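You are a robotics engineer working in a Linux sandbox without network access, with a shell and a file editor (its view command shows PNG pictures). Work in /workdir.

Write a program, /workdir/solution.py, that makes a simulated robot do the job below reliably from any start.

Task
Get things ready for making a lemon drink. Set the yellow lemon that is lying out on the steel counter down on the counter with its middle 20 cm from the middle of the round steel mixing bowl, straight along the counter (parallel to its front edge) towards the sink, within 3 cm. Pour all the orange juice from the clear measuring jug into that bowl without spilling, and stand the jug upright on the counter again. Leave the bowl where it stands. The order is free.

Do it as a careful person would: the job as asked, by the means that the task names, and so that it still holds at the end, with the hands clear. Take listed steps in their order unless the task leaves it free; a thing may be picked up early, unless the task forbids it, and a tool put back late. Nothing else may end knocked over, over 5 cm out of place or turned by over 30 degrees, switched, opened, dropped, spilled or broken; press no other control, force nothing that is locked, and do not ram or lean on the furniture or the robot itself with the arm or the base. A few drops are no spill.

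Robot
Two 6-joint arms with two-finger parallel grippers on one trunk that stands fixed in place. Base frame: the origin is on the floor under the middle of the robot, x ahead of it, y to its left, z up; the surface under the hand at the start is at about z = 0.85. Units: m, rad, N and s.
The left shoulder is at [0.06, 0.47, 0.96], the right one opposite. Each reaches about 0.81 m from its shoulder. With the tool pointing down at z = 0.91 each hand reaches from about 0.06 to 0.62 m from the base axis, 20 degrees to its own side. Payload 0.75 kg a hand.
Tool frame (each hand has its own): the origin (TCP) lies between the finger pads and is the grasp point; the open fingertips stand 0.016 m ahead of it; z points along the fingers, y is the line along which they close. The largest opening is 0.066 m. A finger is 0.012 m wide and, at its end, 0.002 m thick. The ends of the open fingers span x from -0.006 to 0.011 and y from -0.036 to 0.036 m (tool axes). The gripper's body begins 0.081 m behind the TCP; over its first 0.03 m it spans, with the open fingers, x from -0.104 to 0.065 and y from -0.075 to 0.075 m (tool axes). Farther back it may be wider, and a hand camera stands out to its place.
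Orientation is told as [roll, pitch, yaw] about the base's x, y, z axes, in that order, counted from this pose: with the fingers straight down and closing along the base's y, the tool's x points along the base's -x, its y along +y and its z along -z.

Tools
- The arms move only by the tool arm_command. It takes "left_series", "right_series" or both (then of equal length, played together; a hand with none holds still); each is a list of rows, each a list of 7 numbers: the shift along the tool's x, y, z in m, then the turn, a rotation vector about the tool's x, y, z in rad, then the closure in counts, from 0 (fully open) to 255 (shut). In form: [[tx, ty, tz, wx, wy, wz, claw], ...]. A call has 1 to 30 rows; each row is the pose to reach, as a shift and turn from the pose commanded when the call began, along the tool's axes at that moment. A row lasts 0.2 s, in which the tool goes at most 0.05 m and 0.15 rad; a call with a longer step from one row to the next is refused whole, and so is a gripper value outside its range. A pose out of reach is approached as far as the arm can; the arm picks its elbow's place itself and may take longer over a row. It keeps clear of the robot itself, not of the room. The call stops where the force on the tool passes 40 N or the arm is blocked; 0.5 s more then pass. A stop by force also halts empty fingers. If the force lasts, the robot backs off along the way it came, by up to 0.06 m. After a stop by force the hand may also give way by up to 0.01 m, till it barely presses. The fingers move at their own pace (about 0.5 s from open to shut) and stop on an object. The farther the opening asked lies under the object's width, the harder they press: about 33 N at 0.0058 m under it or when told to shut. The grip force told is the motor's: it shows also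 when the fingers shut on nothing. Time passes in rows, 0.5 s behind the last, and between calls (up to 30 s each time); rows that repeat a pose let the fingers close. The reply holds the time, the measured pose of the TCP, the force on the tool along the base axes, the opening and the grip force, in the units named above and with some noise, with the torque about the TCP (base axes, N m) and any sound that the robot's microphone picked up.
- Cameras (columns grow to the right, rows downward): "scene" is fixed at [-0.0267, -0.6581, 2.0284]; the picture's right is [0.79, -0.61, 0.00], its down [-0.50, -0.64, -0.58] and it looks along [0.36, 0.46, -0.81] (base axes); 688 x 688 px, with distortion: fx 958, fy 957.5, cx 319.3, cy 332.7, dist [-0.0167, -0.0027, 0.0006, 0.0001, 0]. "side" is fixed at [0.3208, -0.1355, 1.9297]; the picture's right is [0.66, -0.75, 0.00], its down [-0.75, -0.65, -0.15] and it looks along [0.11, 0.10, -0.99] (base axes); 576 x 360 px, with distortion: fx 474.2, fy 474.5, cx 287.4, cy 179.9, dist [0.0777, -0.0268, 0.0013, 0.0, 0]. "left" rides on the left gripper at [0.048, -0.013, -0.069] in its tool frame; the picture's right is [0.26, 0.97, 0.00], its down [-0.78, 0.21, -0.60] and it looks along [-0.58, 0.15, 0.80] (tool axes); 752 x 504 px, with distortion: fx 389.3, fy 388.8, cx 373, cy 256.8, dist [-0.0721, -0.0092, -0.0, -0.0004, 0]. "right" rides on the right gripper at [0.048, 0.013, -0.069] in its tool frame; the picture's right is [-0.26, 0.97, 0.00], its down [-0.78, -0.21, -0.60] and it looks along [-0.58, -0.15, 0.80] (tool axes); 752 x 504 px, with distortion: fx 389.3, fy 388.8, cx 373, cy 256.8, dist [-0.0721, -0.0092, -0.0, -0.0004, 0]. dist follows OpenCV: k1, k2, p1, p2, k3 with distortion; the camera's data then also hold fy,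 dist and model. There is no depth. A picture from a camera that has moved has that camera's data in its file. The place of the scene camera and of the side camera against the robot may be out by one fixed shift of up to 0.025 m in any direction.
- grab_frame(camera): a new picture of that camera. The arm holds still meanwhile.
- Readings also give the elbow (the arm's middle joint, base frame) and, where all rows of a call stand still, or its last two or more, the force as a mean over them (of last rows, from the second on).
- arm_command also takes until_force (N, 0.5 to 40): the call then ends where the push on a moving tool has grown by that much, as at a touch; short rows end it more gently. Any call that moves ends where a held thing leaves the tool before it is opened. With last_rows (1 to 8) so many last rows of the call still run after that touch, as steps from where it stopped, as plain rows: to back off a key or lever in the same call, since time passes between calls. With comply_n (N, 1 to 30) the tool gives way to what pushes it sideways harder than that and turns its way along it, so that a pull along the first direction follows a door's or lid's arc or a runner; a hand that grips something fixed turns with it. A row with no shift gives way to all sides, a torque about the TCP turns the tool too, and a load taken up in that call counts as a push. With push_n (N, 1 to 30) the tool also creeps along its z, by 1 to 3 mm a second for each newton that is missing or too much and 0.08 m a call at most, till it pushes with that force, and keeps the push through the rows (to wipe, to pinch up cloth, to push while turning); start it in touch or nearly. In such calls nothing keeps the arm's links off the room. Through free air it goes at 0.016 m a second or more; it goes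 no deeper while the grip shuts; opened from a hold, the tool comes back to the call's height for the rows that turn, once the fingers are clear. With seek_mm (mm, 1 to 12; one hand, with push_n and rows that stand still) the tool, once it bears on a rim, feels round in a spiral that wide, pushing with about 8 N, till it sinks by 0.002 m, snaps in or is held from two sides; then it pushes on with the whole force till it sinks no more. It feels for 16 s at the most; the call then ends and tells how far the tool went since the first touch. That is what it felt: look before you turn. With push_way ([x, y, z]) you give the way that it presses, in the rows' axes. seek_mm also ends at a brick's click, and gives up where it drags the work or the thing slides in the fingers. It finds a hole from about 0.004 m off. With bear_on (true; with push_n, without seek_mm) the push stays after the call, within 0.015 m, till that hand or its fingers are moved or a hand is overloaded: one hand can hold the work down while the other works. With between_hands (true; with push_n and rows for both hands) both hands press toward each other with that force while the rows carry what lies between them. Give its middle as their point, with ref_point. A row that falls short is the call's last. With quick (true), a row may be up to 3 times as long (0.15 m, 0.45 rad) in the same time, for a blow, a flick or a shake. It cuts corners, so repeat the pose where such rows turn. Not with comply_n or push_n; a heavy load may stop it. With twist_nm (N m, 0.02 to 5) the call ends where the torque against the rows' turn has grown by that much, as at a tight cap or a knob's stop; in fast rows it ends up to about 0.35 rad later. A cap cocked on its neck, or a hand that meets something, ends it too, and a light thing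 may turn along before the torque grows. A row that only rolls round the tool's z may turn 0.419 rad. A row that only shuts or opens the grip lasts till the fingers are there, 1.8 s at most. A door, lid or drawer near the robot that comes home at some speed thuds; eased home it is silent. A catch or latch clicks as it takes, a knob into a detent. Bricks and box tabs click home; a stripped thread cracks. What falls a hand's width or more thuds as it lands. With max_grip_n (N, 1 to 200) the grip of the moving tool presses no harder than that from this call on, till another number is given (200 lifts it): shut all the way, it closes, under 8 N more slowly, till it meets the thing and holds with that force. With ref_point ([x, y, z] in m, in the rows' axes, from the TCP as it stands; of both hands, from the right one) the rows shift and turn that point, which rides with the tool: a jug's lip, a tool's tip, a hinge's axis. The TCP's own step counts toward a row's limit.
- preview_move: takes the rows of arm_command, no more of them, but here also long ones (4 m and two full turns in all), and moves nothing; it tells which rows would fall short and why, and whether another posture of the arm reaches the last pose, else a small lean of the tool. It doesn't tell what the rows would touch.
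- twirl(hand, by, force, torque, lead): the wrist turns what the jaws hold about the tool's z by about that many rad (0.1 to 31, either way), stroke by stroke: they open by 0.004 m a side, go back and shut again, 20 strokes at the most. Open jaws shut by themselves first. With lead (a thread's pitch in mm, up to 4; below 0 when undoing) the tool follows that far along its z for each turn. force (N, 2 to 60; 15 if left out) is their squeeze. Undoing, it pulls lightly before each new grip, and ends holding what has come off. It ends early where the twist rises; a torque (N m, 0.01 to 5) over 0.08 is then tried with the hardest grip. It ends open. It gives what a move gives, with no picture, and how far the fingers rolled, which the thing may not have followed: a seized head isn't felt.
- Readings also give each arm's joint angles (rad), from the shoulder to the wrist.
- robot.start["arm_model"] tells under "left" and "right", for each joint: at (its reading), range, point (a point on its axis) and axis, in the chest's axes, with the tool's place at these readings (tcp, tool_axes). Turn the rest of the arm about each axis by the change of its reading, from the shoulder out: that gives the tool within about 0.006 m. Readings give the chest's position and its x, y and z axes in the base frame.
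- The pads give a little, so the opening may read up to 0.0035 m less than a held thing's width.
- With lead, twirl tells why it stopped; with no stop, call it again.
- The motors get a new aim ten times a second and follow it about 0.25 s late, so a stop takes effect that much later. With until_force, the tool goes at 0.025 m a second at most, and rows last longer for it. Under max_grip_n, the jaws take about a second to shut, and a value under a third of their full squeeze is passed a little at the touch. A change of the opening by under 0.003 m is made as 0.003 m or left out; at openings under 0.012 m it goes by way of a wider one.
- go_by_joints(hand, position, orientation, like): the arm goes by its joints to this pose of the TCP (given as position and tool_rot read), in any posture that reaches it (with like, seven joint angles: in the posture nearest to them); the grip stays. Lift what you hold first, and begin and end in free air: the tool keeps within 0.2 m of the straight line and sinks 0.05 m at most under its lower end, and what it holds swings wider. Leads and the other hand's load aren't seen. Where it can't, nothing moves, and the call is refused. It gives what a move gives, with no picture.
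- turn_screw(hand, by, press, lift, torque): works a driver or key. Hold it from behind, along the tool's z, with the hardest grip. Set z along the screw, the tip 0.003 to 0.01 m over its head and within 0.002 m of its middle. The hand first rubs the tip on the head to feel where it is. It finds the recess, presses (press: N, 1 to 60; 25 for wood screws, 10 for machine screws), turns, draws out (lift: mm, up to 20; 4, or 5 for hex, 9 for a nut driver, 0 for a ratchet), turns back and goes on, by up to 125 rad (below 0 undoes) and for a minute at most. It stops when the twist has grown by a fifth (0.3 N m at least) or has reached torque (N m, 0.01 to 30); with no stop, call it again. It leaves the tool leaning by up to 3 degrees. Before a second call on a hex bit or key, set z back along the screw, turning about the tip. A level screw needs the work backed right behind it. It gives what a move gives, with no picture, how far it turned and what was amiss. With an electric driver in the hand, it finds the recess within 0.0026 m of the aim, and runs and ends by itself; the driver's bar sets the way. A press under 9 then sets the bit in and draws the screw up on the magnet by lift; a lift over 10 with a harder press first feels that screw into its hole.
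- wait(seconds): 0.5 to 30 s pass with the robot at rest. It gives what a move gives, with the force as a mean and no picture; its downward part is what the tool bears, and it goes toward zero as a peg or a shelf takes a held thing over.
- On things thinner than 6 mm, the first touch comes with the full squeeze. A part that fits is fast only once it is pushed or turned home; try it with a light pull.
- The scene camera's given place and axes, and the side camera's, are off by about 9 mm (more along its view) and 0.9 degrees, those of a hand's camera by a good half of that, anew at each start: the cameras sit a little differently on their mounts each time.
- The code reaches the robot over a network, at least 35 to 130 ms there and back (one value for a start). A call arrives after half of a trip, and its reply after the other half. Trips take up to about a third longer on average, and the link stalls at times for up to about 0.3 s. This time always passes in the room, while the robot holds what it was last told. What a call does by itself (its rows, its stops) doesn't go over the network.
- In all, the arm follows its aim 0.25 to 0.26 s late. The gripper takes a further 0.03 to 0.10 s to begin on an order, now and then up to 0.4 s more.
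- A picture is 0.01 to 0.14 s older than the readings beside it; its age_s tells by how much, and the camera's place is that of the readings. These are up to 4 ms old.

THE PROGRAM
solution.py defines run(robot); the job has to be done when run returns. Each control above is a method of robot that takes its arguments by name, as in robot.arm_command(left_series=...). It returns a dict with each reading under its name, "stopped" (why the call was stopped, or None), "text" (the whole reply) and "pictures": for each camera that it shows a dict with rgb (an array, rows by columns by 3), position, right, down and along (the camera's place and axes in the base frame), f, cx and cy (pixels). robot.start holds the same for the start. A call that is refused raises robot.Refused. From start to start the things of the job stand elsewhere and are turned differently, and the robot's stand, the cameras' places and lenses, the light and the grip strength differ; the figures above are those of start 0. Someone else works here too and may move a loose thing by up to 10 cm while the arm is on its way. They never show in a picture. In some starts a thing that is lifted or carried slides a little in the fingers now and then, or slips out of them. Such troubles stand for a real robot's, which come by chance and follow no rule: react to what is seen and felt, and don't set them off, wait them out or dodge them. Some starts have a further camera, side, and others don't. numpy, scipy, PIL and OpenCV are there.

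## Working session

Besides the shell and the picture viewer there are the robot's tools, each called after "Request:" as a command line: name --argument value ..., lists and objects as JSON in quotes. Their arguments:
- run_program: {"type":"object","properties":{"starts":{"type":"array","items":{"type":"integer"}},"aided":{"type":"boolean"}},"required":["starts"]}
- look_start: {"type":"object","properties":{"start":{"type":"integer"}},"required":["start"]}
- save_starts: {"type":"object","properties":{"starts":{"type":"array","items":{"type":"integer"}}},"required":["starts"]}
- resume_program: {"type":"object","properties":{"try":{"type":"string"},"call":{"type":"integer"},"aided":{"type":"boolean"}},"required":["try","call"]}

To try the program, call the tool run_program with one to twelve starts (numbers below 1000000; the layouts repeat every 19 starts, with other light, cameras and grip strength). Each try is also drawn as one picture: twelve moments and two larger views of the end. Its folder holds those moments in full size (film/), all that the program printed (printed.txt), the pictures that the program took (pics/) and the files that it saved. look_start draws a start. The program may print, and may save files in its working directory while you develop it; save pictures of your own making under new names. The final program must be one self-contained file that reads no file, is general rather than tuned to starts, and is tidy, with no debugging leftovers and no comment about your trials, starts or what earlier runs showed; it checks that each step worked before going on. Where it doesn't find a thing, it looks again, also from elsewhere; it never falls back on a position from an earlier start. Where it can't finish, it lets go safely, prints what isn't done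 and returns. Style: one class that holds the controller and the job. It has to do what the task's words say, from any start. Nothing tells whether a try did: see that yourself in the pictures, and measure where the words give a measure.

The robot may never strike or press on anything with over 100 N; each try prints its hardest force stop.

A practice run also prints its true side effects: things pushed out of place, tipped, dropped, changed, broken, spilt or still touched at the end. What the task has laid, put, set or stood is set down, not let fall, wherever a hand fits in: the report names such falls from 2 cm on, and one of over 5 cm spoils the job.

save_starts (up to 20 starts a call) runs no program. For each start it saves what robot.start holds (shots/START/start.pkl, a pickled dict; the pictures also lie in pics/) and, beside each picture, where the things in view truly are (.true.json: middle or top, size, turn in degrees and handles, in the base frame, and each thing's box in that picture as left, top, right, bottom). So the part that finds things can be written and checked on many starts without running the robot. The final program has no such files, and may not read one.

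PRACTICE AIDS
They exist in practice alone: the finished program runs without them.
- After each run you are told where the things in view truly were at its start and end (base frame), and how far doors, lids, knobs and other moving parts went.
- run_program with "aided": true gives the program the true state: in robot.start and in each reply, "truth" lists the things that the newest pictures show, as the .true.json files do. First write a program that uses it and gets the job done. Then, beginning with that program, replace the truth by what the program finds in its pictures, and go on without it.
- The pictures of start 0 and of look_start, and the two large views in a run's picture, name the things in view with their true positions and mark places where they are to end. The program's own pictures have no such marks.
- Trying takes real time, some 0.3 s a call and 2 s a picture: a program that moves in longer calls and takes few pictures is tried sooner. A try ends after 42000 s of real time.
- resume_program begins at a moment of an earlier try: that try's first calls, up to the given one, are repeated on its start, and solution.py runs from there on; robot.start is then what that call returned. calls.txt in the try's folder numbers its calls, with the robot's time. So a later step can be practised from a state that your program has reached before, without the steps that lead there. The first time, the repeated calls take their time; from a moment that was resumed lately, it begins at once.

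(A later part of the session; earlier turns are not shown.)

View /workdir/v/s216.png

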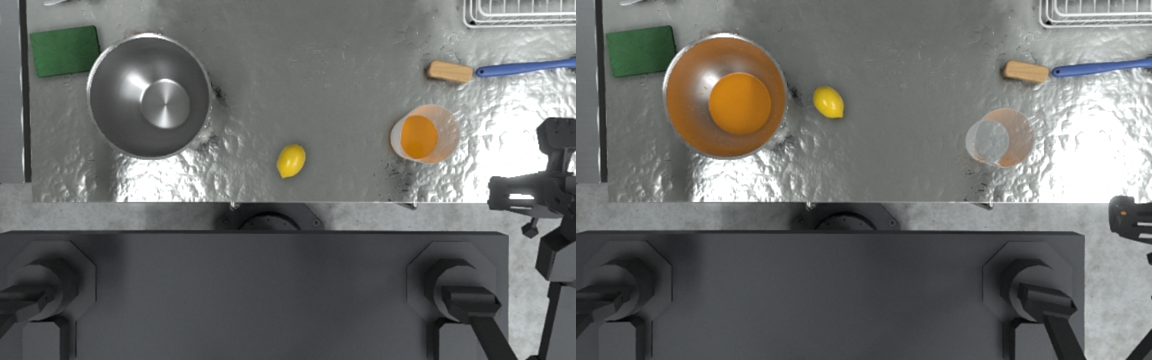

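View /workdir/runs/029_start211/film.png

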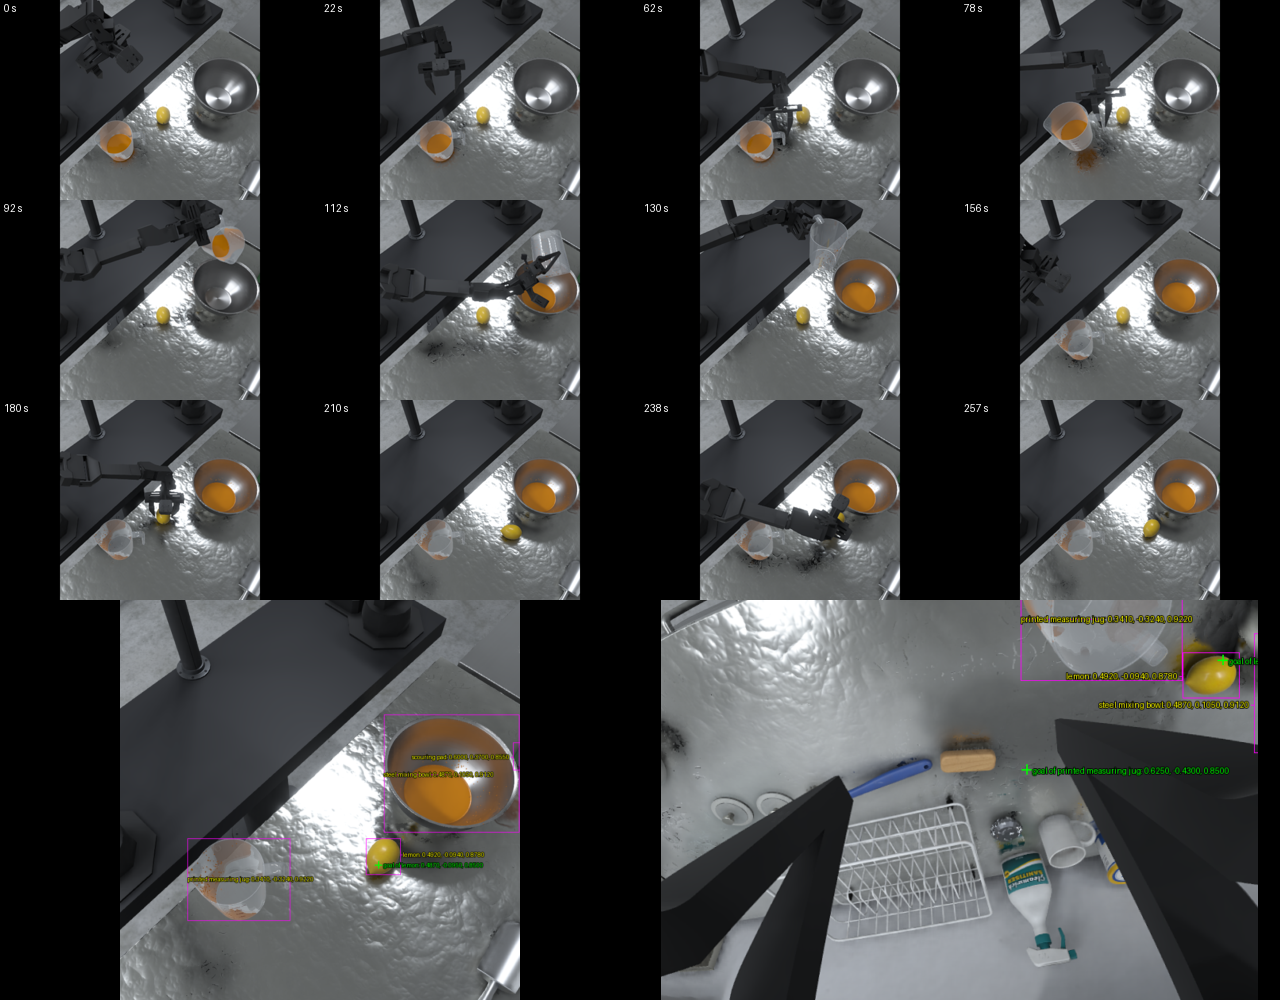

